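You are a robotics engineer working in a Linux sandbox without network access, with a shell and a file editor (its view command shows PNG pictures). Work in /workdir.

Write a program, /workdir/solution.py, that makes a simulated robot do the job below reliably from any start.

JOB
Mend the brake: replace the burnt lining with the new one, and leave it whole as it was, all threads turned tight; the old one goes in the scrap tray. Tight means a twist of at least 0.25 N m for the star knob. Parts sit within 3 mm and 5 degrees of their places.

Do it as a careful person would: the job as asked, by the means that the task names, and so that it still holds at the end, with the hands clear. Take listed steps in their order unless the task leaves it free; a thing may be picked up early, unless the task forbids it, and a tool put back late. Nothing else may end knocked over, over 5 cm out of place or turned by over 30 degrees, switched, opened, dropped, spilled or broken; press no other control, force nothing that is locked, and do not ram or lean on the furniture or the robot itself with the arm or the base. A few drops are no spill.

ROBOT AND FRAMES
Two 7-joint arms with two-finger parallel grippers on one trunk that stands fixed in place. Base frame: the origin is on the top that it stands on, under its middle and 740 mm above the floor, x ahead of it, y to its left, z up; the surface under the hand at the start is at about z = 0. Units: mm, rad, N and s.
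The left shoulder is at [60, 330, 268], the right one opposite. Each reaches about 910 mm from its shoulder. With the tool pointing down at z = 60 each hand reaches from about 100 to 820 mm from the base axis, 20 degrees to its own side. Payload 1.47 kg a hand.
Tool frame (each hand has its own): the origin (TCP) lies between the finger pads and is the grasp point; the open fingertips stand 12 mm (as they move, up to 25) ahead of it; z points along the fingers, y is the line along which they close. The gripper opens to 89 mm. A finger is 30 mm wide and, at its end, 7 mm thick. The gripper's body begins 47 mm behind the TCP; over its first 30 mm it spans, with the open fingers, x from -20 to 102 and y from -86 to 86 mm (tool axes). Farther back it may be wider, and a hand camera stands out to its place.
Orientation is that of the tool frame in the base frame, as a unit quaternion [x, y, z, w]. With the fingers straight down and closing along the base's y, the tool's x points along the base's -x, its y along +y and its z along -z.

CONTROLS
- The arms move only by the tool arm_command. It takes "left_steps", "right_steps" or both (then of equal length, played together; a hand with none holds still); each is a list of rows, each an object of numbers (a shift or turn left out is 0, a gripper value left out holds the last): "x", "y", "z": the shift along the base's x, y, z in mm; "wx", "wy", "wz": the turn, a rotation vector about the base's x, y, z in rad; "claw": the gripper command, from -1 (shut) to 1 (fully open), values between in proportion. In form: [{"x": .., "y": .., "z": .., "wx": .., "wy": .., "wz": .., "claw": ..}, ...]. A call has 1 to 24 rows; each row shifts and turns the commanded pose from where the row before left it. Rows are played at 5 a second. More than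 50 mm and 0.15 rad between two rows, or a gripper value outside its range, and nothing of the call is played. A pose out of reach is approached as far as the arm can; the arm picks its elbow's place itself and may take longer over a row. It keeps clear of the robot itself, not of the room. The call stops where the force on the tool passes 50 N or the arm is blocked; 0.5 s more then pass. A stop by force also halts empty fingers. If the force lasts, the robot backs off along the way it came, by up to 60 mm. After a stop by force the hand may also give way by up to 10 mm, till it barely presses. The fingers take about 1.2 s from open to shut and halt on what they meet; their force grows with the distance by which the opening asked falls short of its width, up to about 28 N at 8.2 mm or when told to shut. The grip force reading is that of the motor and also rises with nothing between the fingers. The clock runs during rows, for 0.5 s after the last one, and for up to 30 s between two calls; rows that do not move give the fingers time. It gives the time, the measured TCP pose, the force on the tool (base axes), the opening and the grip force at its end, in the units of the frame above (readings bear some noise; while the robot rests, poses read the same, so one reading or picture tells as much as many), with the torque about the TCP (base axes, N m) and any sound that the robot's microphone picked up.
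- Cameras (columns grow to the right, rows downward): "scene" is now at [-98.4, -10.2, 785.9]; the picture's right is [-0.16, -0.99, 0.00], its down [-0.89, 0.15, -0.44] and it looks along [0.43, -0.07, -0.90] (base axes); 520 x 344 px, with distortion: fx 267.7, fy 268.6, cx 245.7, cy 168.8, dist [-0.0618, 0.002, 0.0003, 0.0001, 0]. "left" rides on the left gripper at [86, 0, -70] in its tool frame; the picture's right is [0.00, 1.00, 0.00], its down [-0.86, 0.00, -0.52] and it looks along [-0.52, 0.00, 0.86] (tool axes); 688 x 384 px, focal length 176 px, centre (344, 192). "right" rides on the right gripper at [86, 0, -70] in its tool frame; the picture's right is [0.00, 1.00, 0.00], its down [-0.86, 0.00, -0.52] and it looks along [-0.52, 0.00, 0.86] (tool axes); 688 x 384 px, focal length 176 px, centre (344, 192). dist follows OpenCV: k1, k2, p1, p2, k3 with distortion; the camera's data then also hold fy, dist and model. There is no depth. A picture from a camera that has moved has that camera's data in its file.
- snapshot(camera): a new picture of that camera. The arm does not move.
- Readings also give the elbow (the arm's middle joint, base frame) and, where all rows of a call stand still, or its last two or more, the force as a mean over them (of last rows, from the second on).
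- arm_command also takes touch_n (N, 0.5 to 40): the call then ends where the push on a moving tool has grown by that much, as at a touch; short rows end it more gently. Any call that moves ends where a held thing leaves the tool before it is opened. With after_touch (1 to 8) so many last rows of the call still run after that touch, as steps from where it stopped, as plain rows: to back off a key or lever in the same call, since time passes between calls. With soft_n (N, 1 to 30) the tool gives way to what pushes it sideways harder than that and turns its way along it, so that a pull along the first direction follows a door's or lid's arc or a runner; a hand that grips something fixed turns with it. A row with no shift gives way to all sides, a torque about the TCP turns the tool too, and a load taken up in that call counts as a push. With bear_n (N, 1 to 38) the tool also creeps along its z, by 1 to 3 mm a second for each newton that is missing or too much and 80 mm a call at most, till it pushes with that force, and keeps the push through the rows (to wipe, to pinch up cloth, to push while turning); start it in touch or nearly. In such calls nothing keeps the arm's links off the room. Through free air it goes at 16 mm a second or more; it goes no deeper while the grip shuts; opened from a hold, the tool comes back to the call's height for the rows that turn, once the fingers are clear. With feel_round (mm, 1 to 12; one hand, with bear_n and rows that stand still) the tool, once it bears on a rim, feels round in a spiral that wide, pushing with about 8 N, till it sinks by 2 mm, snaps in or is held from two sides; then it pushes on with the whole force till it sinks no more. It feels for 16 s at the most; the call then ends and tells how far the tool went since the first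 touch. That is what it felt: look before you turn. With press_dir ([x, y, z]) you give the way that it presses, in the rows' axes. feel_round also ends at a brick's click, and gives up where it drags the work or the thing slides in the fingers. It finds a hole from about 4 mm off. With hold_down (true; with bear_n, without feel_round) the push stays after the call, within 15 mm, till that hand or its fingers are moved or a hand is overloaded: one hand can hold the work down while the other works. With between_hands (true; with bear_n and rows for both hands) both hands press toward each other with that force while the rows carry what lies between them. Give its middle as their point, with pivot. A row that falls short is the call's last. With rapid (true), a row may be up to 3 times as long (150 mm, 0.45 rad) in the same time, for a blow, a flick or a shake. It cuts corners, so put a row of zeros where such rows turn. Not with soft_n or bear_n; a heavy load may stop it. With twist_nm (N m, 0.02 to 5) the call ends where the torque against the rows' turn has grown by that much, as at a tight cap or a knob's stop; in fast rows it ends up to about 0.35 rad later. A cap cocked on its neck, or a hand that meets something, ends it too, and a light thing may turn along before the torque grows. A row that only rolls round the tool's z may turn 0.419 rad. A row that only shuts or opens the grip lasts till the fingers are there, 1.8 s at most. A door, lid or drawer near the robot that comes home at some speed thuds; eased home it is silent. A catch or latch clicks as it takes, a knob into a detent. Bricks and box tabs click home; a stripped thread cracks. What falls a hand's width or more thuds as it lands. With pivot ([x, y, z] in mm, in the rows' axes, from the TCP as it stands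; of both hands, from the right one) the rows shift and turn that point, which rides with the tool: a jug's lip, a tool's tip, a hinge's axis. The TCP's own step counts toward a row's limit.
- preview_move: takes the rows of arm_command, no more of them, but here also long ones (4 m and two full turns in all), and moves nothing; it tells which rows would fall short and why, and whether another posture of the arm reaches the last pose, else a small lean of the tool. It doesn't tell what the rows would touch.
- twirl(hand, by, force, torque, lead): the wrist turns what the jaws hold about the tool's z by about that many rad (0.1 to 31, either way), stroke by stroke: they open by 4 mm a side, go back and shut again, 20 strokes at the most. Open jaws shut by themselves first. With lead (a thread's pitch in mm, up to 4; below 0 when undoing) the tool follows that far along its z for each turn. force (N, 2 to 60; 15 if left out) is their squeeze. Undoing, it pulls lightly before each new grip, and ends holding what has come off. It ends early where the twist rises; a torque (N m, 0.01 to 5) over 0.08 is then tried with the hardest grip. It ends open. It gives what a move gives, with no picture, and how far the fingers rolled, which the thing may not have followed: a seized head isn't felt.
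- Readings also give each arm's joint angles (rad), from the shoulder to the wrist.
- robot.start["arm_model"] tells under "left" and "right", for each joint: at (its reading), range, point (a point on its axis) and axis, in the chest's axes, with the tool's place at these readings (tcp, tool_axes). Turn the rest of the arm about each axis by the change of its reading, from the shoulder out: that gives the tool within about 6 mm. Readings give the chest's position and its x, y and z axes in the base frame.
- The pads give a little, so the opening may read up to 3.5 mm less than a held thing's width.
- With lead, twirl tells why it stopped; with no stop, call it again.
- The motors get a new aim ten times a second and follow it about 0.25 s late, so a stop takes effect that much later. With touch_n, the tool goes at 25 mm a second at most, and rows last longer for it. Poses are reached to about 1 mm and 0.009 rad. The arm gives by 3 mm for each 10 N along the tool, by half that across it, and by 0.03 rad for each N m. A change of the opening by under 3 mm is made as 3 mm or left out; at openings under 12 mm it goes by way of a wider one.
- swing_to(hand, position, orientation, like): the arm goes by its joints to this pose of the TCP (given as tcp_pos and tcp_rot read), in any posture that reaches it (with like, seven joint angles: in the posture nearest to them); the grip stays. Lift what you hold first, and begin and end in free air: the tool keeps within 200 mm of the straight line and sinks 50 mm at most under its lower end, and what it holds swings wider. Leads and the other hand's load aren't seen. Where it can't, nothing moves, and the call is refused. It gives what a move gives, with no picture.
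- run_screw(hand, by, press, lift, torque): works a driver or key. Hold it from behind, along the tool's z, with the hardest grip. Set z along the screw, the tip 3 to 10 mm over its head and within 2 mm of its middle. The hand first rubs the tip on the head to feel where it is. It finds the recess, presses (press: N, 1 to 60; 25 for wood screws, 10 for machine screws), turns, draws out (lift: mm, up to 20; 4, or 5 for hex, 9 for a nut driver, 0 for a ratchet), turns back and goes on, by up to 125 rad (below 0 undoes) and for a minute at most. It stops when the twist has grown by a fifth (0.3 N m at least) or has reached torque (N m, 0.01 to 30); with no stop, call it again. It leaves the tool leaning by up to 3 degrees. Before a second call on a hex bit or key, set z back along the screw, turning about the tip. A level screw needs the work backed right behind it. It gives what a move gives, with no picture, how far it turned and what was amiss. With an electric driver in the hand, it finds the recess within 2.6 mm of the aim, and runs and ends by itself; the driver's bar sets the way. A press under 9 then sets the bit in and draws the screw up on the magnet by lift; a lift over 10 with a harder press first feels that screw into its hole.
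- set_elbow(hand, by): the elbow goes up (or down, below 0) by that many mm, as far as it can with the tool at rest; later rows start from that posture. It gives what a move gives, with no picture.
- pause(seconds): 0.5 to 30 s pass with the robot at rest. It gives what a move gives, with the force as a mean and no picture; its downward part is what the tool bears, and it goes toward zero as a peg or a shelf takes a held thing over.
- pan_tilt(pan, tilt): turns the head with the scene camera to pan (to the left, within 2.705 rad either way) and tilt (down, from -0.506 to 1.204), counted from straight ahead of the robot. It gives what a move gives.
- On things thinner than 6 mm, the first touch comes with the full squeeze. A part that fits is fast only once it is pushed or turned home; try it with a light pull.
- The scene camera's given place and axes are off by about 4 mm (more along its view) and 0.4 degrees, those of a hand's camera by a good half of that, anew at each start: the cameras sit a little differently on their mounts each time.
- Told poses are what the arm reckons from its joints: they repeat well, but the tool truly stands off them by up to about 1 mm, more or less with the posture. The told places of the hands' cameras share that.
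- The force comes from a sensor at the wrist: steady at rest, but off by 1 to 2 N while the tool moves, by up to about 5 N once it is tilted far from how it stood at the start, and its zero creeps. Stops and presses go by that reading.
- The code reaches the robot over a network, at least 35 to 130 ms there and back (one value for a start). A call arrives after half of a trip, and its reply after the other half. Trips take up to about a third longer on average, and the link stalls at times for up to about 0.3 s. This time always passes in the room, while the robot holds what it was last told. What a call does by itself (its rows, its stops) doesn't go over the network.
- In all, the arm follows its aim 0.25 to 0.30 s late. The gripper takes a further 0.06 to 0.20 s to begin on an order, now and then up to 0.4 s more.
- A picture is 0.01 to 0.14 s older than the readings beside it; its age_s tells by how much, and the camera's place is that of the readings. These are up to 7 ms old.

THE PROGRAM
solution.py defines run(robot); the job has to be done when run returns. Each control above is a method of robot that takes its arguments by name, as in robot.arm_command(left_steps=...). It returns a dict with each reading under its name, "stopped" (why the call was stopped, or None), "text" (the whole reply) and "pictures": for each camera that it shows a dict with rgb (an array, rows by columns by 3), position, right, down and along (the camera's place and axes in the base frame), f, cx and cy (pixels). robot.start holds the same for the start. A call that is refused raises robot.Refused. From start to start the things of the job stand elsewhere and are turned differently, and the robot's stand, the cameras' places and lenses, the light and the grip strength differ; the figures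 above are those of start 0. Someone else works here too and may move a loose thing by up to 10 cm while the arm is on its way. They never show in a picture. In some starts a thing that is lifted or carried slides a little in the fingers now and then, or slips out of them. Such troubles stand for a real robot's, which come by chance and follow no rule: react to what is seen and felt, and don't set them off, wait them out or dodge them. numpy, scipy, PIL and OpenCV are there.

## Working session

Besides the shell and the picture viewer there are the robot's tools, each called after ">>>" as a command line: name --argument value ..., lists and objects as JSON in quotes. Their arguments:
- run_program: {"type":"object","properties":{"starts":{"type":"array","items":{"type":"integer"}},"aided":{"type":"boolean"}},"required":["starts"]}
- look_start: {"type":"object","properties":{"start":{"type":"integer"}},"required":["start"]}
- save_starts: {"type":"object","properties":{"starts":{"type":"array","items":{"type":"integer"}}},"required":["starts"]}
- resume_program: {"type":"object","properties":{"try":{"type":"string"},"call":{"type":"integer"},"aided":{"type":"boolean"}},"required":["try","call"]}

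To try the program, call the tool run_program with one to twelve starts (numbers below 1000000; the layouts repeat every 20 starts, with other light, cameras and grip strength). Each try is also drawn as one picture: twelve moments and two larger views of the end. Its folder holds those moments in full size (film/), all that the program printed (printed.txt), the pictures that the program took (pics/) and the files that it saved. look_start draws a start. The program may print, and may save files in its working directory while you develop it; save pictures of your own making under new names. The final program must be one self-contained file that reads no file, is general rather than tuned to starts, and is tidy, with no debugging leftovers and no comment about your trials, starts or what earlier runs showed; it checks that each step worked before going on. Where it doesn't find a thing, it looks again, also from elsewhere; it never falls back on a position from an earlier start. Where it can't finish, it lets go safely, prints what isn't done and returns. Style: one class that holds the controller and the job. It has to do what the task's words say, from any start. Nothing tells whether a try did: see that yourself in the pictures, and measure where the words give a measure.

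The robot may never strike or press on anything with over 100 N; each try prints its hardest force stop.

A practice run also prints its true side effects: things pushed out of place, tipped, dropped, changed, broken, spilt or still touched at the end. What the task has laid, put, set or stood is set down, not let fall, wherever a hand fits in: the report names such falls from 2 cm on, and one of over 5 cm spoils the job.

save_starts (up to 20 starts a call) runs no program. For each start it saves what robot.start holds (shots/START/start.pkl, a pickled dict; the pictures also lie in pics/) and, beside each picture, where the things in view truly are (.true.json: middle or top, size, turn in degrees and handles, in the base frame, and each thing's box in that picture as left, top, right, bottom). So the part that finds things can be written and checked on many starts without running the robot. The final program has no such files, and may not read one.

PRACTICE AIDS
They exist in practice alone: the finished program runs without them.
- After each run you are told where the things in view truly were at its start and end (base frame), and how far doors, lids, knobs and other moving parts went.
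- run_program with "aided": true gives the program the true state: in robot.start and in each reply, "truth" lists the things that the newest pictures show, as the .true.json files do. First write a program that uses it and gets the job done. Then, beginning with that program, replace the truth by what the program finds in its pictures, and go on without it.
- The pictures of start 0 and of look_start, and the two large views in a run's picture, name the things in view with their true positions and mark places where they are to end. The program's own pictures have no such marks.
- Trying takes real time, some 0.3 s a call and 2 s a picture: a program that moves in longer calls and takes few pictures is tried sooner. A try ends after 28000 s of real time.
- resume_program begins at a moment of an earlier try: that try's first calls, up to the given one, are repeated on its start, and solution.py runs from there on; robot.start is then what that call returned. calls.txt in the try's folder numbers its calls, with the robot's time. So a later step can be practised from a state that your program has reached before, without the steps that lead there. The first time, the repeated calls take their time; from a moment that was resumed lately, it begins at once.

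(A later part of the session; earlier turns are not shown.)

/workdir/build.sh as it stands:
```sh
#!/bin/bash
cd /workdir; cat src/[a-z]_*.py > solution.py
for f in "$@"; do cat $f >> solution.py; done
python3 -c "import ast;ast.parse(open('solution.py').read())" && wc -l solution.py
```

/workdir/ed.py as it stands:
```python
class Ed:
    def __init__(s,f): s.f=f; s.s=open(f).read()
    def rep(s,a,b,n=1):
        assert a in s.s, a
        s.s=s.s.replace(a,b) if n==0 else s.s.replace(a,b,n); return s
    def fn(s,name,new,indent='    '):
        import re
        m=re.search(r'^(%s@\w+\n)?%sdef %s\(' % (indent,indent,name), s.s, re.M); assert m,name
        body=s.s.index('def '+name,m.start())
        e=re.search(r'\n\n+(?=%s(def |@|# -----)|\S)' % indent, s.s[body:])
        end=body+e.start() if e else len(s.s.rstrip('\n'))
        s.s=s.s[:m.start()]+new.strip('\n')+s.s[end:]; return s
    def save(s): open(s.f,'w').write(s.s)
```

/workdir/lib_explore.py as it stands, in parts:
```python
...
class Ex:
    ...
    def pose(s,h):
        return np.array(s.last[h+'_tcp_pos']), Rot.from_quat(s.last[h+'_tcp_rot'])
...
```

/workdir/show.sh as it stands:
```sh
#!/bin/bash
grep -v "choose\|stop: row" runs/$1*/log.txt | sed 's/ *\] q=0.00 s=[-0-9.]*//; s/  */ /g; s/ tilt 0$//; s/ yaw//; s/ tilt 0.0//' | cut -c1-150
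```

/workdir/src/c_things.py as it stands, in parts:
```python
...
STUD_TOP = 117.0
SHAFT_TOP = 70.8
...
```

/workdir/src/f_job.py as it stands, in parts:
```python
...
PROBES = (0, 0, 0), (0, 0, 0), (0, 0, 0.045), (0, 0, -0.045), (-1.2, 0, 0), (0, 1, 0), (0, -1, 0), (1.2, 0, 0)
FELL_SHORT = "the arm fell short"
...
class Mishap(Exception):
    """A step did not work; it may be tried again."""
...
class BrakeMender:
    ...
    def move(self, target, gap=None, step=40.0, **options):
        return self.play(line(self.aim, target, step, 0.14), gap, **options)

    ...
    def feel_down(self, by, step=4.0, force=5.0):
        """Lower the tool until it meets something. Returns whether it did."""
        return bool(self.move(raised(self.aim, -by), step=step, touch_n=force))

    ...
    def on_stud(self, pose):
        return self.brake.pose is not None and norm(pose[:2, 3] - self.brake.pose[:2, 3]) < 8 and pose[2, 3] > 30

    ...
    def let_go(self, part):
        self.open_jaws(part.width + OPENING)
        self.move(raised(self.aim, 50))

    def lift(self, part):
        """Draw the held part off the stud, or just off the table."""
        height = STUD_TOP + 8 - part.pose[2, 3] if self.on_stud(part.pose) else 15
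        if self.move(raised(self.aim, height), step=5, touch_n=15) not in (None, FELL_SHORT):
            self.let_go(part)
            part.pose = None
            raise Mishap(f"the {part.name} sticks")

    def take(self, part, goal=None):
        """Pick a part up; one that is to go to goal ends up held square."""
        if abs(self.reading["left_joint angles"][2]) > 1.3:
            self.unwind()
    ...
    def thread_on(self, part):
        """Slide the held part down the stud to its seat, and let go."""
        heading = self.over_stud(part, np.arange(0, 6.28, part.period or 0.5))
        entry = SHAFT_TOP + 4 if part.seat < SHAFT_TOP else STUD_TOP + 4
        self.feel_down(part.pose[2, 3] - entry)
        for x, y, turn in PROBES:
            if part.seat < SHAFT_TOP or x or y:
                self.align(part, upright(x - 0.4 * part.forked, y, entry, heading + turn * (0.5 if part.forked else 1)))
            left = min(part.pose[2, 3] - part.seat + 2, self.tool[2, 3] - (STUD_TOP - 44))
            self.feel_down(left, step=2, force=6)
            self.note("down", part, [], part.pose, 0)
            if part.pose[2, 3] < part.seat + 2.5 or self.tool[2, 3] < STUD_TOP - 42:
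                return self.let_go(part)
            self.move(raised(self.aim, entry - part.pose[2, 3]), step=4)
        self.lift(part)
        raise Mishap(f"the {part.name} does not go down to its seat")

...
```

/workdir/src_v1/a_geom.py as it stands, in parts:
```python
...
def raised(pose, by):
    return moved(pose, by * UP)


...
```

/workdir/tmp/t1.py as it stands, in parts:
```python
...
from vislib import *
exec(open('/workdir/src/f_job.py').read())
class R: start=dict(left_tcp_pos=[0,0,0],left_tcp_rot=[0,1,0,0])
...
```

```bash
cd /workdir && python3 - <<'E'
from ed import Ed
e=Ed('src/f_job.py')
e.fn('lift','''
    def lift(self, part):
        """Draw the held part off the stud, or just off the table."""
        before = self.aim
        height = STUD_TOP + 8 - part.pose[2, 3] if self.on_stud(part.pose) else 15
        if self.move(raised(before, height), step=5, touch_n=15) not in (None, FELL_SHORT):
            self.feel_down(self.aim[2, 3] - before[2, 3])
            self.let_go(part)
            part.pose = None
            raise Mishap(f"the {part.name} sticks")
''')
e.rep('''        for x, y, turn in PROBES:
            if part.seat < SHAFT_TOP or x or y:
''','''        for attempt, (x, y, turn) in enumerate(PROBES):
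            if attempt or part.seat < SHAFT_TOP:
''')
e.save()
E
./build.sh dev.py
```

```text
1444 solution.py
```

>>> run_program --starts '[19,10,44,46,47,49,51,53,56,38]' --aided true

```text
start 19: the program ran to its end; ended at 363 s after 218 calls; force stops 0; side effects: none; picture: runs/028_start19/film.png
truly, at the start (base frame, mm): lining middle [403.0, 138.0, 6.0], turned -35.0 degrees; brake disc middle [310.0, 150.0, 58.0], turned -90.0 degrees; lining middle [322.0, 150.0, 69.0], turned -90.0 degrees; spring plate middle [310.0, 150.0, 91.0], turned -90.0 degrees; star knob middle [310.0, 150.0, 119.0], turned -90.0 degrees; burnt lining middle [322.0, 150.0, 46.0], turned -90.0 degrees; scrap top [301.0, -140.0, 4.0], turned -114.0 degrees; brake leaflet middle [640.0, 201.0, 133.0], turned -77.0 degrees; scrap tray middle [301.0, -140.0, 13.0], turned -114.0 degrees
truly, at the end (base frame, mm): lining middle [403.0, 138.0, 6.0], turned -35.0 degrees; brake disc middle [411.0, 29.0, 7.0], turned -92.0 degrees; lining middle [211.0, 62.0, 6.0], turned -90.0 degrees; spring plate middle [310.0, 18.0, 16.0], turned -89.0 degrees; star knob middle [326.0, 282.0, 12.0], turned 166.0 degrees; burnt lining middle [301.0, -141.0, 10.0], turned -113.0 degrees; scrap top [301.0, -140.0, 4.0], turned -114.0 degrees; scrap tray middle [301.0, -140.0, 13.0], turned -114.0 degrees
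Trying again: there is no room for the hand at the new lining.
Trying again: there is no room for the hand at the new lining.
Trying again: there is no room for the hand at the new lining.
Trying again: there is no room for the hand at the new lining.
Trying again: there is no room for the hand at the new lining.
Trying again: there is no room for the hand at the new lining.
Trying again: there is no room for the hand at the new lining.
Trying again: there is no room for the hand at the new lining.
Giving up: the new lining could not be put in its place. Not done: put on the new lining; put on the brake disc; put on the upper lining; put on the spring plate; screw the star knob on tight.
mount [-2.43  0.94  3.27] [-0.14 -0.08  0.02] pictures 44 cpu 54

start 10: the program ran to its end; ended at 534 s after 314 calls; force stops 0; side effects: none; picture: runs/028_start10/film.png
truly, at the start (base frame, mm): lining middle [268.0, 143.0, 6.0], turned 127.0 degrees; brake disc middle [310.0, 50.0, 58.0], turned -90.0 degrees; lining middle [322.0, 50.0, 69.0], turned -90.0 degrees; spring plate middle [310.0, 50.0, 91.0], turned -90.0 degrees; star knob middle [310.0, 50.0, 119.0], turned -90.0 degrees; burnt lining middle [322.0, 50.0, 46.0], turned -90.0 degrees; scrap top [202.0, -193.0, 4.0], turned -87.0 degrees; scrap tray middle [202.0, -193.0, 13.0], turned -87.0 degrees
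truly, at the end (base frame, mm): lining middle [321.0, 50.0, 46.0], turned -89.0 degrees; brake disc middle [310.0, 50.0, 57.0], turned -90.0 degrees; lining middle [322.0, 49.0, 69.0], turned -90.0 degrees; spring plate middle [311.0, 50.0, 91.0], turned -89.0 degrees; star knob middle [310.0, 50.0, 119.0], turned 82.0 degrees; burnt lining middle [202.0, -194.0, 10.0], turned -111.0 degrees; scrap top [202.0, -193.0, 4.0], turned -87.0 degrees; scrap tray middle [202.0, -193.0, 13.0], turned -87.0 degrees
The brake is mended.
mount [-0.48  1.2   0.72] [-0.25 -0.07 -0.05] pictures 46 cpu 45

start 44: the program ran to its end; ended at 577 s after 349 calls; force stops 0; side effects: none; picture: runs/028_start44/film.png
truly, at the start (base frame, mm): lining middle [229.0, 134.0, 6.0], turned -50.0 degrees; brake disc middle [310.0, 50.0, 58.0], turned -90.0 degrees; lining middle [322.0, 50.0, 69.0], turned -90.0 degrees; spring plate middle [310.0, 50.0, 91.0], turned -90.0 degrees; star knob middle [310.0, 50.0, 119.0], turned -90.0 degrees; burnt lining middle [322.0, 50.0, 46.0], turned -90.0 degrees; scrap top [268.0, -128.0, 4.0], turned -121.0 degrees; scrap tray middle [268.0, -128.0, 13.0], turned -121.0 degrees; brake leaflet middle [593.0, 32.0, 133.0], turned -101.0 degrees
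truly, at the end (base frame, mm): lining middle [321.0, 50.0, 46.0], turned -90.0 degrees; brake disc middle [310.0, 50.0, 57.0], turned -90.0 degrees; lining middle [321.0, 50.0, 69.0], turned -90.0 degrees; spring plate middle [310.0, 49.0, 91.0], turned -168.0 degrees; star knob middle [310.0, 50.0, 119.0], turned 80.0 degrees; burnt lining middle [268.0, -128.0, 10.0], turned -144.0 degrees; scrap top [268.0, -128.0, 4.0], turned -121.0 degrees; brake leaflet middle [593.0, 32.0, 133.0], turned -101.0 degrees; scrap tray middle [268.0, -128.0, 13.0], turned -121.0 degrees
Trying again: there is no room for the hand at the spring plate.
The brake is mended.
mount [-0.12  0.78 -1.72] [0.22 0.04 0.07] pictures 52 cpu 50

start 46: the program ran to its end; ended at 541 s after 324 calls; force stops 0; side effects: none; picture: runs/028_start46/film.png
truly, at the start (base frame, mm): lining middle [406.0, 141.0, 6.0], turned -40.0 degrees; brake disc middle [260.0, 0.0, 58.0], turned -90.0 degrees; lining middle [272.0, 0.0, 69.0], turned -90.0 degrees; spring plate middle [260.0, 0.0, 91.0], turned -90.0 degrees; star knob middle [260.0, 0.0, 119.0], turned -90.0 degrees; burnt lining middle [272.0, 0.0, 46.0], turned -90.0 degrees; scrap top [227.0, -278.0, 4.0], turned -80.0 degrees; scrap tray middle [227.0, -278.0, 13.0], turned -80.0 degrees; brake leaflet middle [616.0, -17.0, 133.0], turned -89.0 degrees
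truly, at the end (base frame, mm): lining middle [271.0, 0.0, 46.0], turned -90.0 degrees; brake disc middle [260.0, 0.0, 57.0], turned 0.0 degrees; lining middle [272.0, 0.0, 69.0], turned -90.0 degrees; spring plate middle [260.0, -1.0, 91.0], turned -82.0 degrees; star knob middle [260.0, 0.0, 119.0], turned 81.0 degrees; burnt lining middle [226.0, -280.0, 10.0], turned -169.0 degrees; scrap top [227.0, -278.0, 4.0], turned -80.0 degrees; brake leaflet middle [616.0, -17.0, 133.0], turned -89.0 degrees; scrap tray middle [227.0, -278.0, 13.0], turned -80.0 degrees
The brake is mended.
mount [3.92 0.43 0.86] [ 0.12 -0.27 -0.29] pictures 46 cpu 47

start 47: the program ran to its end; ended at 554 s after 323 calls; force stops 0; side effects: none; picture: runs/028_start47/film.png
truly, at the start (base frame, mm): lining middle [283.0, 294.0, 6.0], turned -123.0 degrees; brake disc middle [310.0, 50.0, 58.0], turned -90.0 degrees; lining middle [322.0, 50.0, 69.0], turned -90.0 degrees; spring plate middle [310.0, 50.0, 91.0], turned -90.0 degrees; star knob middle [310.0, 50.0, 119.0], turned -90.0 degrees; burnt lining middle [322.0, 50.0, 46.0], turned -90.0 degrees; scrap top [301.0, -167.0, 4.0], turned -109.0 degrees; scrap tray middle [301.0, -167.0, 13.0], turned -109.0 degrees; brake leaflet middle [560.0, 54.0, 133.0], turned -98.0 degrees
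truly, at the end (base frame, mm): lining middle [321.0, 50.0, 46.0], turned -90.0 degrees; brake disc middle [310.0, 50.0, 57.0], turned -90.0 degrees; lining middle [322.0, 50.0, 69.0], turned -89.0 degrees; spring plate middle [311.0, 49.0, 91.0], turned -69.0 degrees; star knob middle [310.0, 50.0, 119.0], turned 76.0 degrees; burnt lining middle [300.0, -167.0, 10.0], turned 161.0 degrees; scrap top [301.0, -167.0, 4.0], turned -109.0 degrees; brake leaflet middle [560.0, 54.0, 133.0], turned -98.0 degrees; scrap tray middle [301.0, -167.0, 13.0], turned -109.0 degrees
The brake is mended.
mount [ 1.64  2.37 -0.5 ] [ 0.15  0.05 -0.01] pictures 46 cpu 55

start 49: the program ran to its end; ended at 674 s after 409 calls; force stops 0; side effects: none; picture: runs/028_start49/film.png
truly, at the start (base frame, mm): lining middle [307.0, 268.0, 6.0], turned 83.0 degrees; brake disc middle [310.0, 100.0, 58.0], turned -90.0 degrees; lining middle [322.0, 100.0, 69.0], turned -90.0 degrees; spring plate middle [310.0, 100.0, 91.0], turned -90.0 degrees; star knob middle [310.0, 100.0, 119.0], turned -90.0 degrees; burnt lining middle [322.0, 100.0, 46.0], turned -90.0 degrees; scrap top [226.0, -163.0, 4.0], turned -123.0 degrees; brake leaflet middle [556.0, 127.0, 133.0], turned -92.0 degrees; scrap tray middle [226.0, -163.0, 13.0], turned -123.0 degrees
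truly, at the end (base frame, mm): lining middle [321.0, 100.0, 46.0], turned -90.0 degrees; brake disc middle [310.0, 100.0, 57.0], turned -1.0 degrees; lining middle [321.0, 100.0, 69.0], turned -90.0 degrees; spring plate middle [310.0, 99.0, 91.0], turned -29.0 degrees; star knob middle [310.0, 100.0, 119.0], turned 84.0 degrees; burnt lining middle [225.0, -163.0, 10.0], turned 147.0 degrees; scrap top [226.0, -163.0, 4.0], turned -123.0 degrees; brake leaflet middle [556.0, 127.0, 133.0], turned -92.0 degrees; scrap tray middle [226.0, -163.0, 13.0], turned -123.0 degrees
Trying again: the brake disc is not where it was.
Trying again: there is no room for the hand at the spring plate.
Trying again: the spring plate slipped out of the fingers.
Trying again: there is no room for the hand at the spring plate.
The brake is mended.
mount [0.68 0.57 1.93] [0.22 0.16 0.07] pictures 65 cpu 58

start 51: the program ran to its end; ended at 596 s after 355 calls; force stops 0; side effects: none; picture: runs/028_start51/film.png
truly, at the start (base frame, mm): lining middle [327.0, 181.0, 6.0], turned 130.0 degrees; brake disc middle [310.0, 50.0, 58.0], turned -90.0 degrees; lining middle [322.0, 50.0, 69.0], turned -90.0 degrees; spring plate middle [310.0, 50.0, 91.0], turned -90.0 degrees; star knob middle [310.0, 50.0, 119.0], turned -90.0 degrees; burnt lining middle [322.0, 50.0, 46.0], turned -90.0 degrees; scrap top [308.0, -149.0, 4.0], turned -124.0 degrees; brake leaflet middle [620.0, -53.0, 133.0], turned -84.0 degrees; scrap tray middle [308.0, -149.0, 13.0], turned -124.0 degrees
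truly, at the end (base frame, mm): lining middle [321.0, 50.0, 46.0], turned -90.0 degrees; brake disc middle [310.0, 50.0, 57.0], turned 0.0 degrees; lining middle [321.0, 50.0, 69.0], turned -91.0 degrees; spring plate middle [310.0, 49.0, 91.0], turned -49.0 degrees; star knob middle [310.0, 50.0, 119.0], turned 96.0 degrees; burnt lining middle [307.0, -149.0, 10.0], turned -124.0 degrees; scrap top [308.0, -149.0, 4.0], turned -124.0 degrees; scrap tray middle [308.0, -149.0, 13.0], turned -124.0 degrees; brake leaflet middle [620.0, -53.0, 133.0], turned -84.0 degrees
Trying again: the spring plate slipped out of the fingers.
Trying again: the spring plate slipped out of the fingers.
The brake is mended.
mount [-0.47 -0.44 -2.4 ] [0.03 0.07 0.01] pictures 54 cpu 53

start 53: the program ran to its end; ended at 600 s after 350 calls; force stops 0; side effects: none; picture: runs/028_start53/film.png
truly, at the start (base frame, mm): lining middle [333.0, 169.0, 6.0], turned 140.0 degrees; brake disc middle [310.0, 50.0, 58.0], turned -90.0 degrees; lining middle [322.0, 50.0, 69.0], turned -90.0 degrees; spring plate middle [310.0, 50.0, 91.0], turned -90.0 degrees; star knob middle [310.0, 50.0, 119.0], turned -90.0 degrees; burnt lining middle [322.0, 50.0, 46.0], turned -90.0 degrees; scrap top [384.0, -162.0, 4.0], turned -58.0 degrees; scrap tray middle [384.0, -162.0, 13.0], turned -58.0 degrees; brake leaflet middle [629.0, 105.0, 133.0], turned -99.0 degrees
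truly, at the end (base frame, mm): lining middle [320.0, 50.0, 46.0], turned -89.0 degrees; brake disc middle [310.0, 50.0, 57.0], turned -91.0 degrees; lining middle [321.0, 50.0, 69.0], turned -90.0 degrees; spring plate middle [310.0, 50.0, 91.0], turned -90.0 degrees; star knob middle [310.0, 50.0, 119.0], turned 92.0 degrees; burnt lining middle [385.0, -162.0, 10.0], turned -125.0 degrees; scrap top [384.0, -162.0, 4.0], turned -58.0 degrees; scrap tray middle [384.0, -162.0, 13.0], turned -58.0 degrees; brake leaflet middle [629.0, 105.0, 133.0], turned -99.0 degrees
Trying again: there is no room for the hand at the spring plate.
The brake is mended.
mount [-0.92  0.62 -1.67] [ 0.18 -0.16 -0.08] pictures 52 cpu 50

start 56: the program ran to its end; ended at 590 s after 331 calls; force stops 0; side effects: none; picture: runs/028_start56/film.png
truly, at the start (base frame, mm): lining middle [261.0, 235.0, 6.0], turned 103.0 degrees; brake disc middle [310.0, 50.0, 58.0], turned -90.0 degrees; lining middle [322.0, 50.0, 69.0], turned -90.0 degrees; spring plate middle [310.0, 50.0, 91.0], turned -90.0 degrees; star knob middle [310.0, 50.0, 119.0], turned -90.0 degrees; burnt lining middle [322.0, 50.0, 46.0], turned -90.0 degrees; scrap top [289.0, -231.0, 4.0], turned -78.0 degrees; brake leaflet middle [575.0, 4.0, 133.0], turned -109.0 degrees; scrap tray middle [289.0, -231.0, 13.0], turned -78.0 degrees
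truly, at the end (base frame, mm): lining middle [321.0, 49.0, 46.0], turned -90.0 degrees; brake disc middle [310.0, 50.0, 57.0], turned 0.0 degrees; lining middle [321.0, 50.0, 69.0], turned -90.0 degrees; spring plate middle [311.0, 50.0, 91.0], turned -87.0 degrees; star knob middle [310.0, 50.0, 119.0], turned 87.0 degrees; burnt lining middle [289.0, -232.0, 10.0], turned -167.0 degrees; scrap top [289.0, -231.0, 4.0], turned -78.0 degrees; brake leaflet middle [575.0, 4.0, 133.0], turned -109.0 degrees; scrap tray middle [289.0, -231.0, 13.0], turned -78.0 degrees
Trying again: the fingers met something on the way to the new lining.
The brake is mended.
mount [-1.65  1.96  3.86] [ 0.44 -0.09  0.03] pictures 49 cpu 51

start 38: the program ran to its end; ended at 609 s after 361 calls; force stops 0; side effects: none; picture: runs/028_start38/film.png
truly, at the start (base frame, mm): lining middle [200.0, 266.0, 6.0], turned 8.0 degrees; brake disc middle [310.0, 150.0, 58.0], turned -90.0 degrees; lining middle [322.0, 150.0, 69.0], turned -90.0 degrees; spring plate middle [310.0, 150.0, 91.0], turned -90.0 degrees; star knob middle [310.0, 150.0, 119.0], turned -90.0 degrees; burnt lining middle [322.0, 150.0, 46.0], turned -90.0 degrees; scrap top [366.0, -163.0, 4.0], turned -127.0 degrees; brake leaflet middle [582.0, 214.0, 133.0], turned -75.0 degrees; scrap tray middle [366.0, -163.0, 13.0], turned -127.0 degrees
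truly, at the end (base frame, mm): lining middle [321.0, 150.0, 46.0], turned -90.0 degrees; brake disc middle [310.0, 150.0, 57.0], turned -90.0 degrees; lining middle [322.0, 150.0, 69.0], turned -90.0 degrees; spring plate middle [310.0, 150.0, 91.0], turned -131.0 degrees; star knob middle [310.0, 150.0, 119.0], turned -11.0 degrees; burnt lining middle [367.0, -163.0, 10.0], turned -127.0 degrees; scrap top [366.0, -163.0, 4.0], turned -127.0 degrees; brake leaflet middle [582.0, 214.0, 133.0], turned -75.0 degrees
Trying again: the fingers missed the star knob.
The brake is mended.
mount [-0.67 -0.68 -4.89] [ 0.15 -0.24 -0.13] pictures 55 cpu 56
```

View /workdir/runs/028_start19/film.png

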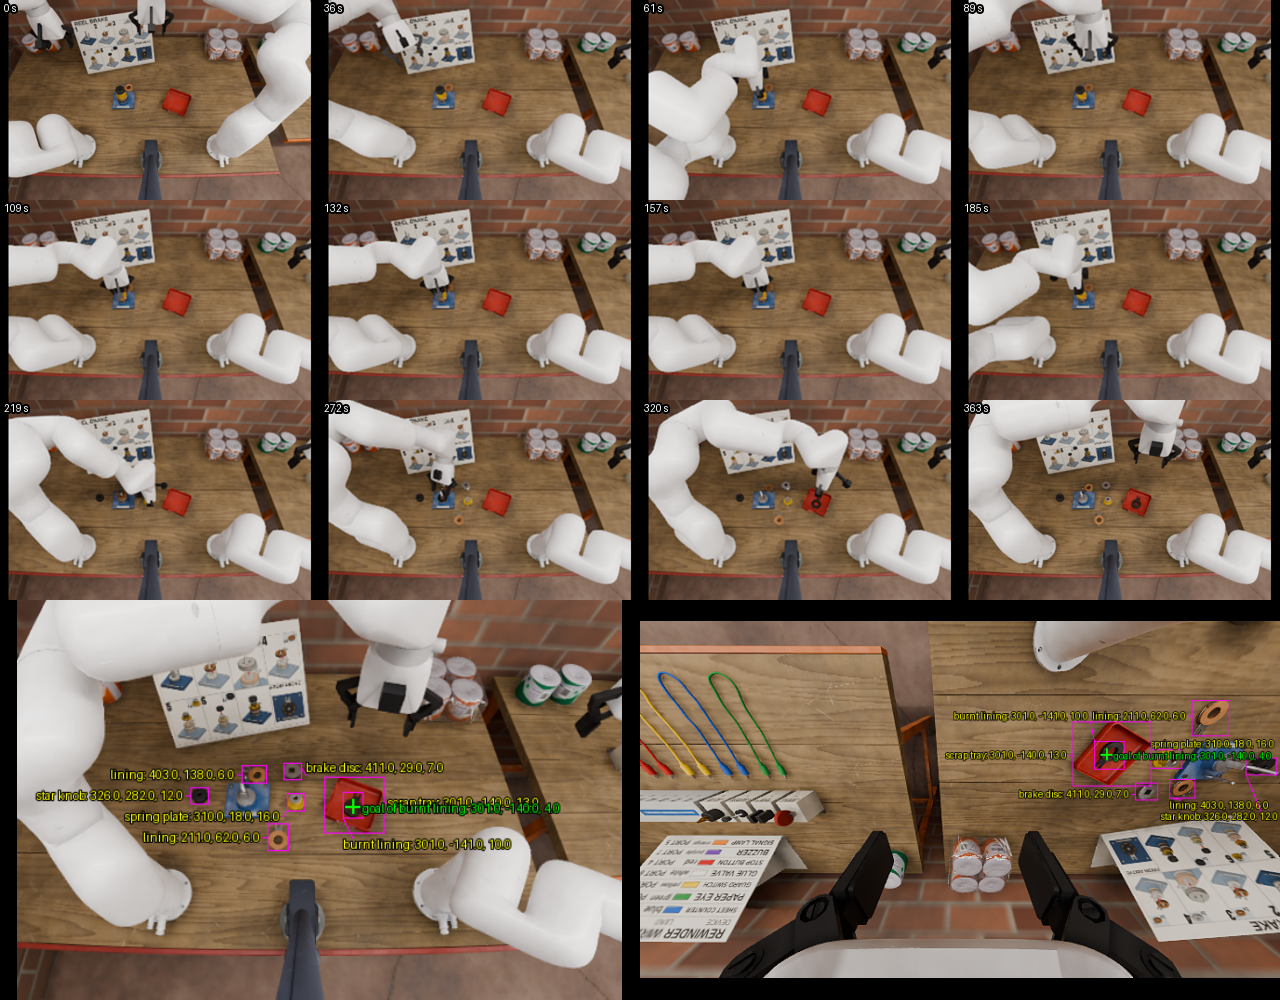

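```bash
cd /workdir && ./show.sh 028_start19 | sed -n '1,14p;44,62p'; echo; ./show.sh 028_start56 | grep -B8 -A14 "met something"; echo; ./show.sh 028_start38 | grep -B8 -A14 "missed"
```

```text
 3.8 UNWIND
 16.4 sighting brake [1, 2, 3] q=0.71 s=0.0 [309.7 151.1 0. ] 0.4
 52.4 calibrate brake [4, 5, 6, 7, 8] q=0.76 s=0.0 [310. 150.4 0. ] -0.2
 52.4 redness [np.float32(-0.25384545), np.float32(-0.017607689)] brake [
 52.4 SEARCH scrap tray
 52.4 sighting scrap tray [1, 2, 3] q=0.66 s=-0.0 [ 299.6 -139.9 -0. ] 66.4 tilt 0.1 | err [-1.4 0.1 -0. ] 0.4
 69.5 confirm scrap tray [9, 10] q=0.68 s=-0.0 [ 300.4 -139.6 -0. ] 66.3 tilt 0.1 | err [-0.6 0.4 -0. ] 0.3
 69.5 SEARCH new lining
 69.5 sighting new lining [1, 2, 3] q=0.90 s=0.0 [396. 128.3 0. ] 55.0 | err [-0.4 -0.3 0. ] 0.0
 82.0 confirm new lining [11, 12] q=0.90 s=0.0 [396.9 129.5 0. ] 55.3 | err [0.4 0.9 0. ] 0.3
 82.0 TAKE star knob
 82.0 UNWIND
 92.3 confirm star knob [13] q=0.83 s=0.3 [309.7 150.8 107. ] -0.3 | err [-0.3 0.8 -0. ] -0.3
 186.1 PARK star knob
Trying again: there is no room for the hand at the new lining.
 295.1 TAKE_STOCK new lining
 303.5 confirm scrap tray [29, 30] q=0.73 s=-0.0 [ 300.9 -139.3 -0. ] 66.3 | err [-0.1 0.7 -0. ] 0.3
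 303.5 confirm new lining [29, 30] q=0.70 s=-0.2 [398.7 131. 0. ] 55.6 | err [2.3 2.4 0. ] 0.6
 303.5 confirm burnt lining [29, 30] q=0.78 s=0.1 [ 290.7 -136.2 4. ] -23.1 | err [ 0.3 0.3 -0. ] -0.1
 303.5 TAKE new lining
Trying again: there is no room for the hand at the new lining.
 303.5 TAKE_STOCK new lining
 311.4 confirm scrap tray [31, 32] q=0.74 s=-0.0 [ 300.7 -139.3 -0. ] 66.4 tilt 0.1 | err [-0.3 0.7 -0. ] 0.4
 311.4 confirm new lining [31, 32] q=0.70 s=-0.2 [398.6 131.1 0. ] 55.7 | err [2.2 2.6 0. ] 0.7
 311.4 confirm burnt lining [31, 32] q=0.78 s=-0.0 [ 290.7 -136.3 4. ] -23.1 | err [ 0.2 0.2 -0. ] -0.1
 311.4 TAKE new lining
Trying again: there is no room for the hand at the new lining.
 311.4 TAKE_STOCK new lining
 319.4 confirm scrap tray [33, 34] q=0.74 s=-0.0 [ 300.7 -139.4 -0. ] 66.3 tilt 0.1 | err [-0.3 0.6 -0. ] 0.3
 319.4 confirm new lining [33, 34] q=0.72 s=-0.3 [398.5 131.2 0. ] 55.5 | err [2.1 2.6 0. ] 0.5
 319.4 confirm burnt lining [33, 34] q=0.82 s=0.1 [ 290.4 -136.2 4. ] -23.1 | err [-0. 0.3 -0. ] -0.1
 319.4 TAKE new lining
Trying again: there is no room for the hand at the new lining.

 294.9 SCRAP burnt lining
 299.8 confirm scrap tray [26] q=0.74 s=-0.0 [ 288.7 -231. 0. ] 12.4 | err [-0.3 0. 0. ] 0.4
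 299.8 gauge burnt lining [27] q=0.81 s=-0.2 [ 287. -217.4 68.6] -75.3 tilt 1.3 | err [-0. 0.4 0.1] -0.3 tilt 2
 305.4 down burnt lining [ [ 287.1 -219.7 4.9] -77.5 tilt 0.3 | err [ 0.5 1. -0.1] 0.5 tilt 2 F [0.2, -0.3, 0.3] T [-0.02, -0.01, 0.0]
 308.0 confirm burnt lining [28] q=0.90 s=-0.5 [ 286.6 -220.6 4. ] -77.8 | err [0.2 0.2 0. ] -0.8
 308.0 TAKE new lining
 315.3 confirm new lining [29] q=0.83 s=0.0 [271.9 237.5 -0. ] -166.9 | err [-0.3 -0.1 -0. ] 0.1
 318.9 stop: l short [272.3 237.6 63.6] F [-0.1, -0.1, -0.2] T [0.01, -0.02, -0.01]
Trying again: the fingers met something on the way to the new lining.
 319.7 TAKE_STOCK new lining
 328.5 confirm new lining [30, 31] q=0.94 s=0.2 [272.3 237.5 -0. ] -167.2 | err [ 0.1 -0.1 -0. ] -0.2
 328.5 confirm upper lining [30, 31] q=0.89 s=0.1 [358.4 181.1 -0. ] 0.6 | err [-0.1 0.1 -0. ] 0.6
 328.5 TAKE new lining
 328.5 UNWIND
 340.9 confirm new lining [32] q=0.80 s=-0.0 [271.5 237.7 -0. ] -166.6 | err [-0.7 0.1 -0. ] 0.4
 348.9 THREAD_ON new lining
 356.1 SLID new lining [33] q=0.86 s=-0.3 [307.9 50.9 130.1] -1.1 tilt 3.6 | err [-0.6 0.7 -0.4] -0.1 tilt 3
 356.1 base brake [33] q=0.74 s=0.0 [310.1 50.6 -0. ] -0.1
 359.4 aligned new lining [ [310.3 51.4 122.3] -0.3 tilt 0.3 | err [-0.2 1.2 -1.2] 0.7 tilt 1 F [-0.1, -0.1, -0.6] T [0.01, -0.02, 0.0]
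 362.5 gauge new lining [34] q=0.81 s=-0.1 [310.2 51.1 74.6] -0.6 tilt 0.3 | err [-0.3 1.1 -0.9] -0.6 tilt 1
 362.5 base brake [34] q=0.71 s=0.0 [310. 50.7 -0. ] -0.1
 365.7 aligned new lining [ [310. 50.3 73.6] -0.0 tilt 0.3 | err [-0.5 0.3 -1.4] -0.0 tilt 1 F [-0.2, -0.1, -0.5] T [0.01, -0.03, 0.0]
 369.2 down new lining [ [309.9 50.1 47.6] -0.0 tilt 0.3 | err [-0.6 0.1 -1.4] -0.0 tilt 1 F [-0.1, -0.1, -0.5] T [0.01, -0.03, 0.0]

 429.8 down spring plate [ [308.4 149.6 113.7] -44.7 tilt 0.2 | err [-0.6 0.6 -0.3] -0.0 tilt 0 F [0.6, 0.5, -1.5] T [-0.09, 0.08, -0.01]
 430.8 gauge spring plate [46] q=0.71 s=-0.1 [308.4 149.5 121.2] -44.8 tilt 0.3 | err [-0.6 -0.5 0.2] 0.0
 430.8 base brake [46] q=0.69 s=-0.0 [308.7 149.8 -0. ] -0.0
 432.2 aligned spring plate [ [308.7 149.6 120.7] -44.9 tilt 0.4 | err [-1.3 -0.4 0.2] 0.0 tilt 0 F [0.4, 0.6, -1.1] T [-0.11, 0.05, 0.0]
 437.7 down spring plate [ [308.8 149.5 74.9] -44.8 tilt 0.4 | err [-1.2 -0.5 -0.1] 0.0 tilt 0 F [0.5, 0.5, 0.7] T [-0.08, 0.1, 0.01]
 440.0 confirm spring plate [47] q=0.70 s=-0.2 [309.2 150. 75. ] -45.5 | err [-0.8 0. 0. ] 0.0
 440.0 TAKE star knob
 444.1 confirm star knob [48] q=0.92 s=0.0 [325.9 282.5 0. ] -101.7 | err [-1.1 -0.5 0. ] -0.7
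Trying again: the fingers missed the star knob.
 452.7 TAKE_STOCK star knob
 460.1 confirm star knob [49, 50] q=0.01 s=-0.0 [331.6 275.8 0. ] -88.2 | err [-57.4 25.8 0. ] 13.8
 460.1 SEARCH star knob
 460.1 sighting star knob [49, 50] q=0.78 s=-0.0 [388.1 249.5 -0. ] 0.2 | err [-0.9 -0.5 -0. ] -0.7
 467.6 confirm star knob [51, 52] q=0.77 s=0.1 [387.9 249.4 -0. ] -0.8 | err [-1.1 -0.6 -0. ] -1.7
 467.6 TAKE star knob
 475.0 confirm star knob [53] q=0.86 s=-0.0 [387.5 249.5 -0. ] 0.7 | err [-1.5 -0.5 -0. ] -0.1
 482.3 SCREW_ON star knob
 485.2 gauge star knob [54] q=0.77 s=-0.1 [307.2 150.5 131.6] 19.4 tilt 0.1 | err [-0.8 -0.5 -0.4] -0.5
 485.2 base brake [54] q=0.66 s=-0.0 [308.5 150. -0. ] -0.0
 486.4 aligned star knob [ [308.7 149.9 122.7] 19.2 tilt 0.2 | err [-1.3 -0.1 -0.3] -0.6 tilt 0 F [0.0, -0.3, -0.1] T [0.01, 0.0, 0.0]
 488.8 on stud star knob [ [309.1 149.5 115.5] 19.4 tilt 0.3 | err [-0.9 -0.5 0.5] -0.5 tilt 0 F [0.3, 0.5, -0.1] T [-0.08, 0.09, 0.01]
 494.2 stroke 113.9 star knob [ [310.6 149. 114.4] 122.0 tilt 0.3 | err [ 0.6 -1. 0.4] -0.8 tilt 0 F [3.9, -2.1, -1.0] T [-0.04, 0.09, 0.05]
 506.6 stroke 112.9 star knob [ [310.3 149. 112.4] -135.4 tilt 0.7 | err [ 0.3 -1. -0.6] -0.2 tilt 0 F [6.0, -2.2, 0.4] T [-0.07, -0.14, 0.04]
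```

```bash
cd /workdir && for s in 44 49 53; do echo "== $s"; grep -B7 -A10 "no room" runs/028_start$s/log.txt | sed 's/ *\] q=0.00 s=[-0-9.]*//; s/  */ /g; s/ tilt 0$//; s/ yaw//; s/ tilt 0.0//' | cut -c1-140; done; echo == 56; grep -B8 "met something" runs/028_start56/log.txt | cut -c1-140;  grep -A12 "met something" runs/028_start56/log.txt | cut -c1-140
```

```text
== 44
 380.3 stop: row 7 (the force on the tool changed [310.5 49.5 88.9] F [0.0, 0.6, 0.7] T [-0.07, 0.0, -0.01]
 380.3 down upper lining [ [311.1 49.4 64.3] 0.2 tilt 0.3 | err [ 1.6 -0.6 0.3] 0.2 tilt 0 F [0.0, 0.6, 0.7] T [-0.07, 0.0, -0.01]
 382.5 confirm upper lining [40] q=0.81 s=0.1 [311. 50.5 65. ] -0.1 | err [1.5 0.5 1. ] -0.1
 382.5 TAKE spring plate
 382.5 choose spring plate [194.6 28.24 25.24] 115 lean 0 wrist 0.02 j [ 0. -0.3 0.8]
 386.7 confirm spring plate [41] q=0.81 s=-0.2 [194.4 28.2 0. ] 4.2 | err [1.4 0.2 0. ] -0.0
 394.2 THREAD_ON spring plate
Trying again: there is no room for the hand at the spring plate.
 394.2 TAKE_STOCK spring plate
 401.8 PARK spring plate
 401.8 choose spring plate [193.81 49.89 25.49] 62 lean 0 wrist -0.93 j [ 0.6 -0.5 0.5]
 404.1 gauge spring plate [44] q=0.78 s=-0.3 [195.2 50.3 45.1] -49.0 tilt 0.1 | err [1.2 0.3 0.1] -0.0
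 408.5 stop: row 5 (the force on the tool changed [192.1 49.4 25.7] F [0.1, 0.3, -1.5] T [-0.06, 0.01, -0.01]
 408.5 down spring plate [ [194. 50. 0.2] -48.6 tilt 0.3 | err [ 1. 0. -0.3] -0.0 tilt 0 F [0.1, 0.3, -1.5] T [-0.06, 0.01, -0.01]
 410.8 TAKE_STOCK spring plate
 417.0 confirm spring plate [45, 46] q=0.82 s=-0.3 [193.9 49.8 0. ] -50.4 | err [ 0.9 -0.2 0. ] 0.0
 417.0 TAKE spring plate
 417.0 choose spring plate [193.93 49.78 25.24] 115 lean 0 wrist -0.02 j [ 0.3 -0.7 0.8]
== 49
 433.9 stop: row 7 (the force on the tool changed [308.4 99.1 89.5] F [0.9, 0.0, 0.9] T [0.02, 0.16, 0.01]
 433.9 down upper lining [ [309.6 100.5 64.1] -0.2 tilt 0.2 | err [0.1 0.5 0.1] -0.2 tilt 0 F [0.9, 0.0, 0.9] T [0.02, 0.16, 0.01]
 436.2 confirm upper lining [48] q=0.81 s=-0.0 [310.2 100.5 65.5] -0.1 | err [0.7 0.5 1.5] -0.1
 436.2 TAKE spring plate
 436.2 choose spring plate [199.47 12.46 25.24] 113 lean 0 wrist -0.01 j [ 1.2 -0.3 -0.4]
 440.4 confirm spring plate [49] q=0.92 s=-0.3 [199.1 12.7 0. ] 3.7 | err [-0.9 1.7 0. ] 0.0
 447.7 THREAD_ON spring plate
Trying again: there is no room for the hand at the spring plate.
 447.7 TAKE_STOCK spring plate
Trying again: the spring plate slipped out of the fingers.
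 449.1 UNWIND
 454.3 TAKE_STOCK spring plate
 463.3 confirm star knob [50, 51] q=0.96 s=-0.2 [310.8 -30.9 -0. ] -126.8 | err [-0.2 0.1 -0. ] 0.2
 463.3 confirm spring plate [50, 51] q=0.33 s=0.0 [309.8 99.9 75.5] -0.0 | err [93.8 87.9 75.5] 0.0
 463.3 SEARCH spring plate
 463.3 sighting spring plate [50, 51] q=0.91 s=0.0 [215. 12.2 0. ] 0.7 | err [-1. 0.2 0. ] -0.0
 463.3 sighting spring plate [50, 51] q=0.36 s=0.0 [313.9 99. 76.5] -0.3 | err [97.9 87. 76.5] -0.0
 463.3 sighting spring plate [50, 51] q=0.35 s=0.0 [144. 337.2 0. ] -0.1 | err [-72. 325.2 0. ] -0.0
 470.9 confirm spring plate [52, 53] q=0.90 s=-0.1 [215.2 12.6 0. ] -3.6 | err [-0.8 0.6 0. ] 0.0
 470.9 TAKE spring plate
 470.9 choose spring plate [215.24 12.56 25.24] 79 lean 0 wrist -0.65 j [ 0.9 -0.3 0.2]
 474.1 confirm spring plate [54] q=0.90 s=-0.2 [215.2 13. 0. ] -3.6 | err [-0.8 1. 0. ] 0.0
 481.4 THREAD_ON spring plate
Trying again: there is no room for the hand at the spring plate.
 481.4 TAKE_STOCK spring plate
 488.0 confirm star knob [55, 56] q=0.85 s=-0.0 [310.6 -31.1 -0. ] -126.6 | err [-0.4 -0.1 -0. ] 0.4
 488.0 PARK spring plate
 488.0 choose spring plate [313.84 234.23 25.69] 167 lean 0 wrist 0.14 j [ 0.6 -0.4 0.5]
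 491.6 gauge spring plate [57] q=0.82 s=0.1 [313.9 235.8 45.6] 85.3 tilt 0.1 | err [-1.1 0.8 -0.4] 0.0
 496.1 stop: row 5 (the force on the tool changed [313.8 232.7 25.3] F [1.3, 0.0, 0.1] T [-0.04, 0.11, 0.01]
 496.1 down spring plate [ [314.3 233.6 -0.4] 84.9 tilt 0.1 | err [-0.7 0.6 -0.4] 0.0 tilt 0 F [1.3, 0.0, 0.1] T [-0.04, 0.11, 0.01]
 498.1 TAKE_STOCK spring plate
 505.2 confirm spring plate [58, 59] q=0.84 s=0.0 [314.9 232.9 0. ] 83.0 | err [-0.1 -0.1 0. ] 0.0
 505.2 TAKE spring plate
== 53
 402.4 stop: row 7 (the force on the tool changed [309. 50.1 88.6] F [0.3, 0.3, 0.1] T [0.0, 0.08, 0.0]
 402.4 down upper lining [ [309.7 49.4 63.9] 0.0 tilt 0.2 | err [ 0.2 -0.4 -0.1] -1.0 tilt 0 F [0.3, 0.3, 0.1] T [0.0, 0.08, 0.0]
 404.6 confirm upper lining [40] q=0.70 s=-0.1 [310. 49.2 65. ] 0.5 | err [ 0.5 -0.6 1. ] -0.5
 404.6 TAKE spring plate
 404.6 choose spring plate [251.64 -82.07 25.24] 113 lean 0 wrist -0.04 j [ 0.1 -0.3 0.7]
 408.9 confirm spring plate [41] q=0.75 s=-0.1 [251.7 -82.2 0. ] -3.6 | err [-0.3 -0.2 0. ] 0.0
 416.2 THREAD_ON spring plate
Trying again: there is no room for the hand at the spring plate.
 416.2 TAKE_STOCK spring plate
 423.9 confirm burnt lining [42, 43] q=0.81 s=0.2 [ 374.8 -156.9 4. ] -35.3 | err [-0.7 -1.5 0. ] -0.3
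 423.9 confirm star knob [43] q=0.93 s=0.1 [194. 49.1 0. ] -124.4 | err [-0. 0.1 0. ] 0.6
 423.9 PARK spring plate
 423.9 choose spring plate [309.76 182.07 25.2 ] 166 lean 0 wrist 0.30 j [0.4 0. 0.8]
 428.3 gauge spring plate [44] q=0.64 s=-0.2 [309.7 182.3 45.8] 50.5 tilt 0.4 | err [ 0.7 -0.7 0.8] -0.0
 432.8 stop: row 5 (the force on the tool changed [310.6 182.7 25.4] F [0.7, 0.3, -0.4] T [-0.08, 0.09, 0.01]
 432.8 down spring plate [ [310.4 182.2 0.2] 50.5 tilt 0.2 | err [-0.6 -0.8 0.2] 0.0 tilt 0 F [0.7, 0.3, -0.4] T [-0.08, 0.09, 0.01]
 435.0 TAKE_STOCK spring plate
 442.1 confirm spring plate [45, 46] q=0.66 s=-0.1 [310.6 181.6 0. ] 52.3 | err [-0.4 -1.4 0. ] 0.0
== 56
 299.8   gauge burnt lining [27] q=0.81 s=-0.2 [ 287.  -217.4   68.6] yaw -75.3 tilt 1.3 | err [-0.   0.4  0.1] -0.3 tilt 2
 305.4     stop: row 6 (the force on the tool changed  [ 284.7 -217.8   35.1] F [0.2, -0.3, 0.3] T [-0.02, -0.01, 0.0]
 305.4   down burnt lining [] q=0.00 s=-0.2 [ 287.1 -219.7    4.9] yaw -77.5 tilt 0.3 | err [ 0.5  1.  -0.1] 0.5 tilt 2 F [0.2, -0.3, 0.3] T
 308.0   confirm burnt lining [28] q=0.90 s=-0.5 [ 286.6 -220.6    4. ] yaw -77.8 tilt 0.0 | err [0.2 0.2 0. ] -0.8 tilt 0
 308.0 TAKE new lining
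 308.0   choose new lining [272.15 237.62  24.5 ] yaw 13 lean 0 wrist -2.51 j [0.4 0.5 0.7]
 315.3   confirm new lining [29] q=0.83 s=0.0 [271.9 237.5  -0. ] yaw -166.9 tilt 0.0 | err [-0.3 -0.1 -0. ] 0.1 tilt 0
 318.9     stop: l short [272.3 237.6  63.6] F [-0.1, -0.1, -0.2] T [0.01, -0.02, -0.01]
Trying again: the fingers met something on the way to the new lining.
Trying again: the fingers met something on the way to the new lining.
 319.7 TAKE_STOCK new lining
 328.5   confirm new lining [30, 31] q=0.94 s=0.2 [272.3 237.5  -0. ] yaw -167.2 tilt 0.0 | err [ 0.1 -0.1 -0. ] -0.2 tilt 0
 328.5   confirm upper lining [30, 31] q=0.89 s=0.1 [358.4 181.1  -0. ] yaw 0.6 tilt 0.0 | err [-0.1  0.1 -0. ] 0.6 tilt 0
 328.5 TAKE new lining
 328.5 UNWIND
 336.9   choose new lining [272.34 237.53  24.48] yaw 13 lean 0 wrist -2.51 j [ 0.8 -0.3  0. ]
 340.9   confirm new lining [32] q=0.80 s=-0.0 [271.5 237.7  -0. ] yaw -166.6 tilt 0.0 | err [-0.7  0.1 -0. ] 0.4 tilt 0
 348.9 THREAD_ON new lining
 348.9   choose new lining [310.22  50.88  77.  ] yaw 180 lean 0 wrist 0.84 j [ 0.6 -0.4 -0.2]
 356.1   SLID new lining [33] q=0.86 s=-0.3 [307.9  50.9 130.1] yaw -1.1 tilt 3.6 | err [-0.6  0.7 -0.4] -0.1 tilt 3
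 356.1   base brake [33] q=0.74 s=0.0 [310.1  50.6  -0. ] yaw -0.1 tilt 0.0
 359.4   aligned new lining [] q=0.00 s=0.0 [310.3  51.4 122.3] yaw -0.3 tilt 0.3 | err [-0.2  1.2 -1.2] 0.7 tilt 1 F [-0.1, -0.1, -0.6] T [
```

```bash
cd /workdir && for f in runs/02[3-8]*/log.txt; do grep -B3 -A14 "slipped out" $f | grep "slipped\|stop: \|SOUND\|confirm" | awk -v f=${f:5:11} '/slipped/{n=$0} {print f, $0}' | sed 's/  */ /g' | cut -c1-150 | head -14; done | head -90
```

```text
027_start12 391.4 confirm upper lining [40] q=0.70 s=0.1 [376.5 149.9 -0. ] yaw -67.4 tilt 0.0 | err [ 0.8 -1.7 -0. ] 0.6 tilt 0
027_start12 Trying again: the upper lining slipped out of the fingers.
027_start12 407.8 confirm star knob [41, 42] q=0.70 s=0.1 [287.8 181.3 -0. ] yaw -102.4 tilt 0.0 | err [ 1.8 -1.7 -0. ] 0.6 tilt 0
027_start12 417.1 confirm upper lining [43, 44] q=0.82 s=0.3 [377.5 152.9 -0. ] yaw -70.0 tilt 0.0 | err [ 0.4 -1.9 -0. ] -0.0 tilt 0
027_start12 420.9 confirm upper lining [45] q=0.61 s=0.1 [377.3 153. -0. ] yaw -70.0 tilt 0.0 | err [ 0.2 -1.8 -0. ] -0.0 tilt 0
027_start12 Trying again: the upper lining slipped out of the fingers.
027_start12 437.7 confirm star knob [46, 47] q=0.75 s=0.1 [288. 181.5 -0. ] yaw -103.3 tilt 0.0 | err [ 2. -1.5 -0. ] -0.3 tilt 0
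027_start12 446.8 confirm upper lining [48, 49] q=0.81 s=0.2 [370.1 156.8 -0. ] yaw -59.4 tilt 0.0 | err [ 1.1 -2.1 -0. ] -0.4 tilt 0
027_start12 450.7 confirm upper lining [50] q=0.66 s=0.1 [370.1 156.8 -0. ] yaw -59.1 tilt 0.0 | err [ 1. -2. -0.] -0.1 tilt 0
028_start49 Trying again: the spring plate slipped out of the fingers.
028_start49 463.3 confirm star knob [50, 51] q=0.96 s=-0.2 [310.8 -30.9 -0. ] yaw -126.8 tilt 0.0 | err [-0.2 0.1 -0. ] 0.2 tilt 0
028_start49 463.3 confirm spring plate [50, 51] q=0.33 s=0.0 [309.8 99.9 75.5] yaw -0.0 tilt 0.0 | err [93.8 87.9 75.5] 0.0 tilt 0
028_start49 470.9 confirm spring plate [52, 53] q=0.90 s=-0.1 [215.2 12.6 0. ] yaw -3.6 tilt 0.0 | err [-0.8 0.6 0. ] 0.0 tilt 0
028_start49 474.1 confirm spring plate [54] q=0.90 s=-0.2 [215.2 13. 0. ] yaw -3.6 tilt 0.0 | err [-0.8 1. 0. ] 0.0 tilt 0
028_start51 206.4 confirm spring plate [16] q=0.89 s=-0.1 [310.2 50.1 75. ] yaw 4.3 tilt 0.0 | err [0.2 0.1 0. ] 0.0 tilt 0
028_start51 Trying again: the spring plate slipped out of the fingers.
028_start51 222.0 confirm new lining [17, 18] q=0.86 s=0.3 [335.5 188.7 0. ] yaw -140.1 tilt 0.0 | err [-0.3 0.3 0. ] -0.1 tilt 0
028_start51 222.0 confirm star knob [17, 18] q=0.88 s=0.1 [194.3 49.4 -0. ] yaw -125.6 tilt 0.0 | err [ 0.3 -0.6 -0. ] 0.4 tilt 0
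028_start51 222.0 confirm spring plate [17, 18] q=0.84 s=-0.1 [310.4 49.7 75.5] yaw 1.5 tilt 0.0 | err [ 0.4 -0.3 0.5] -0.0 tilt 0
028_start51 226.5 confirm spring plate [19] q=0.85 s=-0.3 [310.2 49.9 75. ] yaw 3.9 tilt 0.0 | err [ 0.2 -0.1 0. ] 0.0 tilt 0
028_start51 242.5 stop: row 6 (the force on the tool changed [203.6 -46.4 26.3] F [-0.1, 0.1, -1.3] T [-0.03, -0.03, 0.03]
028_start51 244.7 confirm spring plate [21] q=0.86 s=-0.3 [203.6 -46.3 0. ] yaw 4.3 tilt 0.0 | err [0.6 0.7 0. ] -0.0 tilt 0
028_start51 418.0 confirm spring plate [44] q=0.87 s=-0.1 [203.7 -45.9 0. ] yaw 6.1 tilt 0.1 | err [0.7 1.1 0. ] -0.0 tilt 0
028_start51 Trying again: the spring plate slipped out of the fingers.
028_start51 433.5 confirm scrap tray [45] q=0.77 s=-0.0 [ 308. -148.5 -0. ] yaw 56.1 tilt 0.0 | err [ 0. 0.5 -0. ] 0.1 tilt 0
028_start51 433.5 confirm burnt lining [45, 46] q=0.86 s=0.1 [ 298.3 -142.3 4. ] yaw -33.6 tilt 0.0 | err [ 0.9 0.3 -0. ] 0.4 tilt 0
028_start51 433.5 confirm star knob [45, 46] q=0.89 s=0.1 [194.6 49.7 -0. ] yaw -125.2 tilt 0.0 | err [ 0.6 -0.3 -0. ] 0.8 tilt 0
028_start51 441.7 confirm spring plate [47, 48] q=0.83 s=-0.2 [253.1 -34.4 0. ] yaw -0.2 tilt 0.0 | err [0.1 0.6 0. ] -0.0 tilt 0
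```

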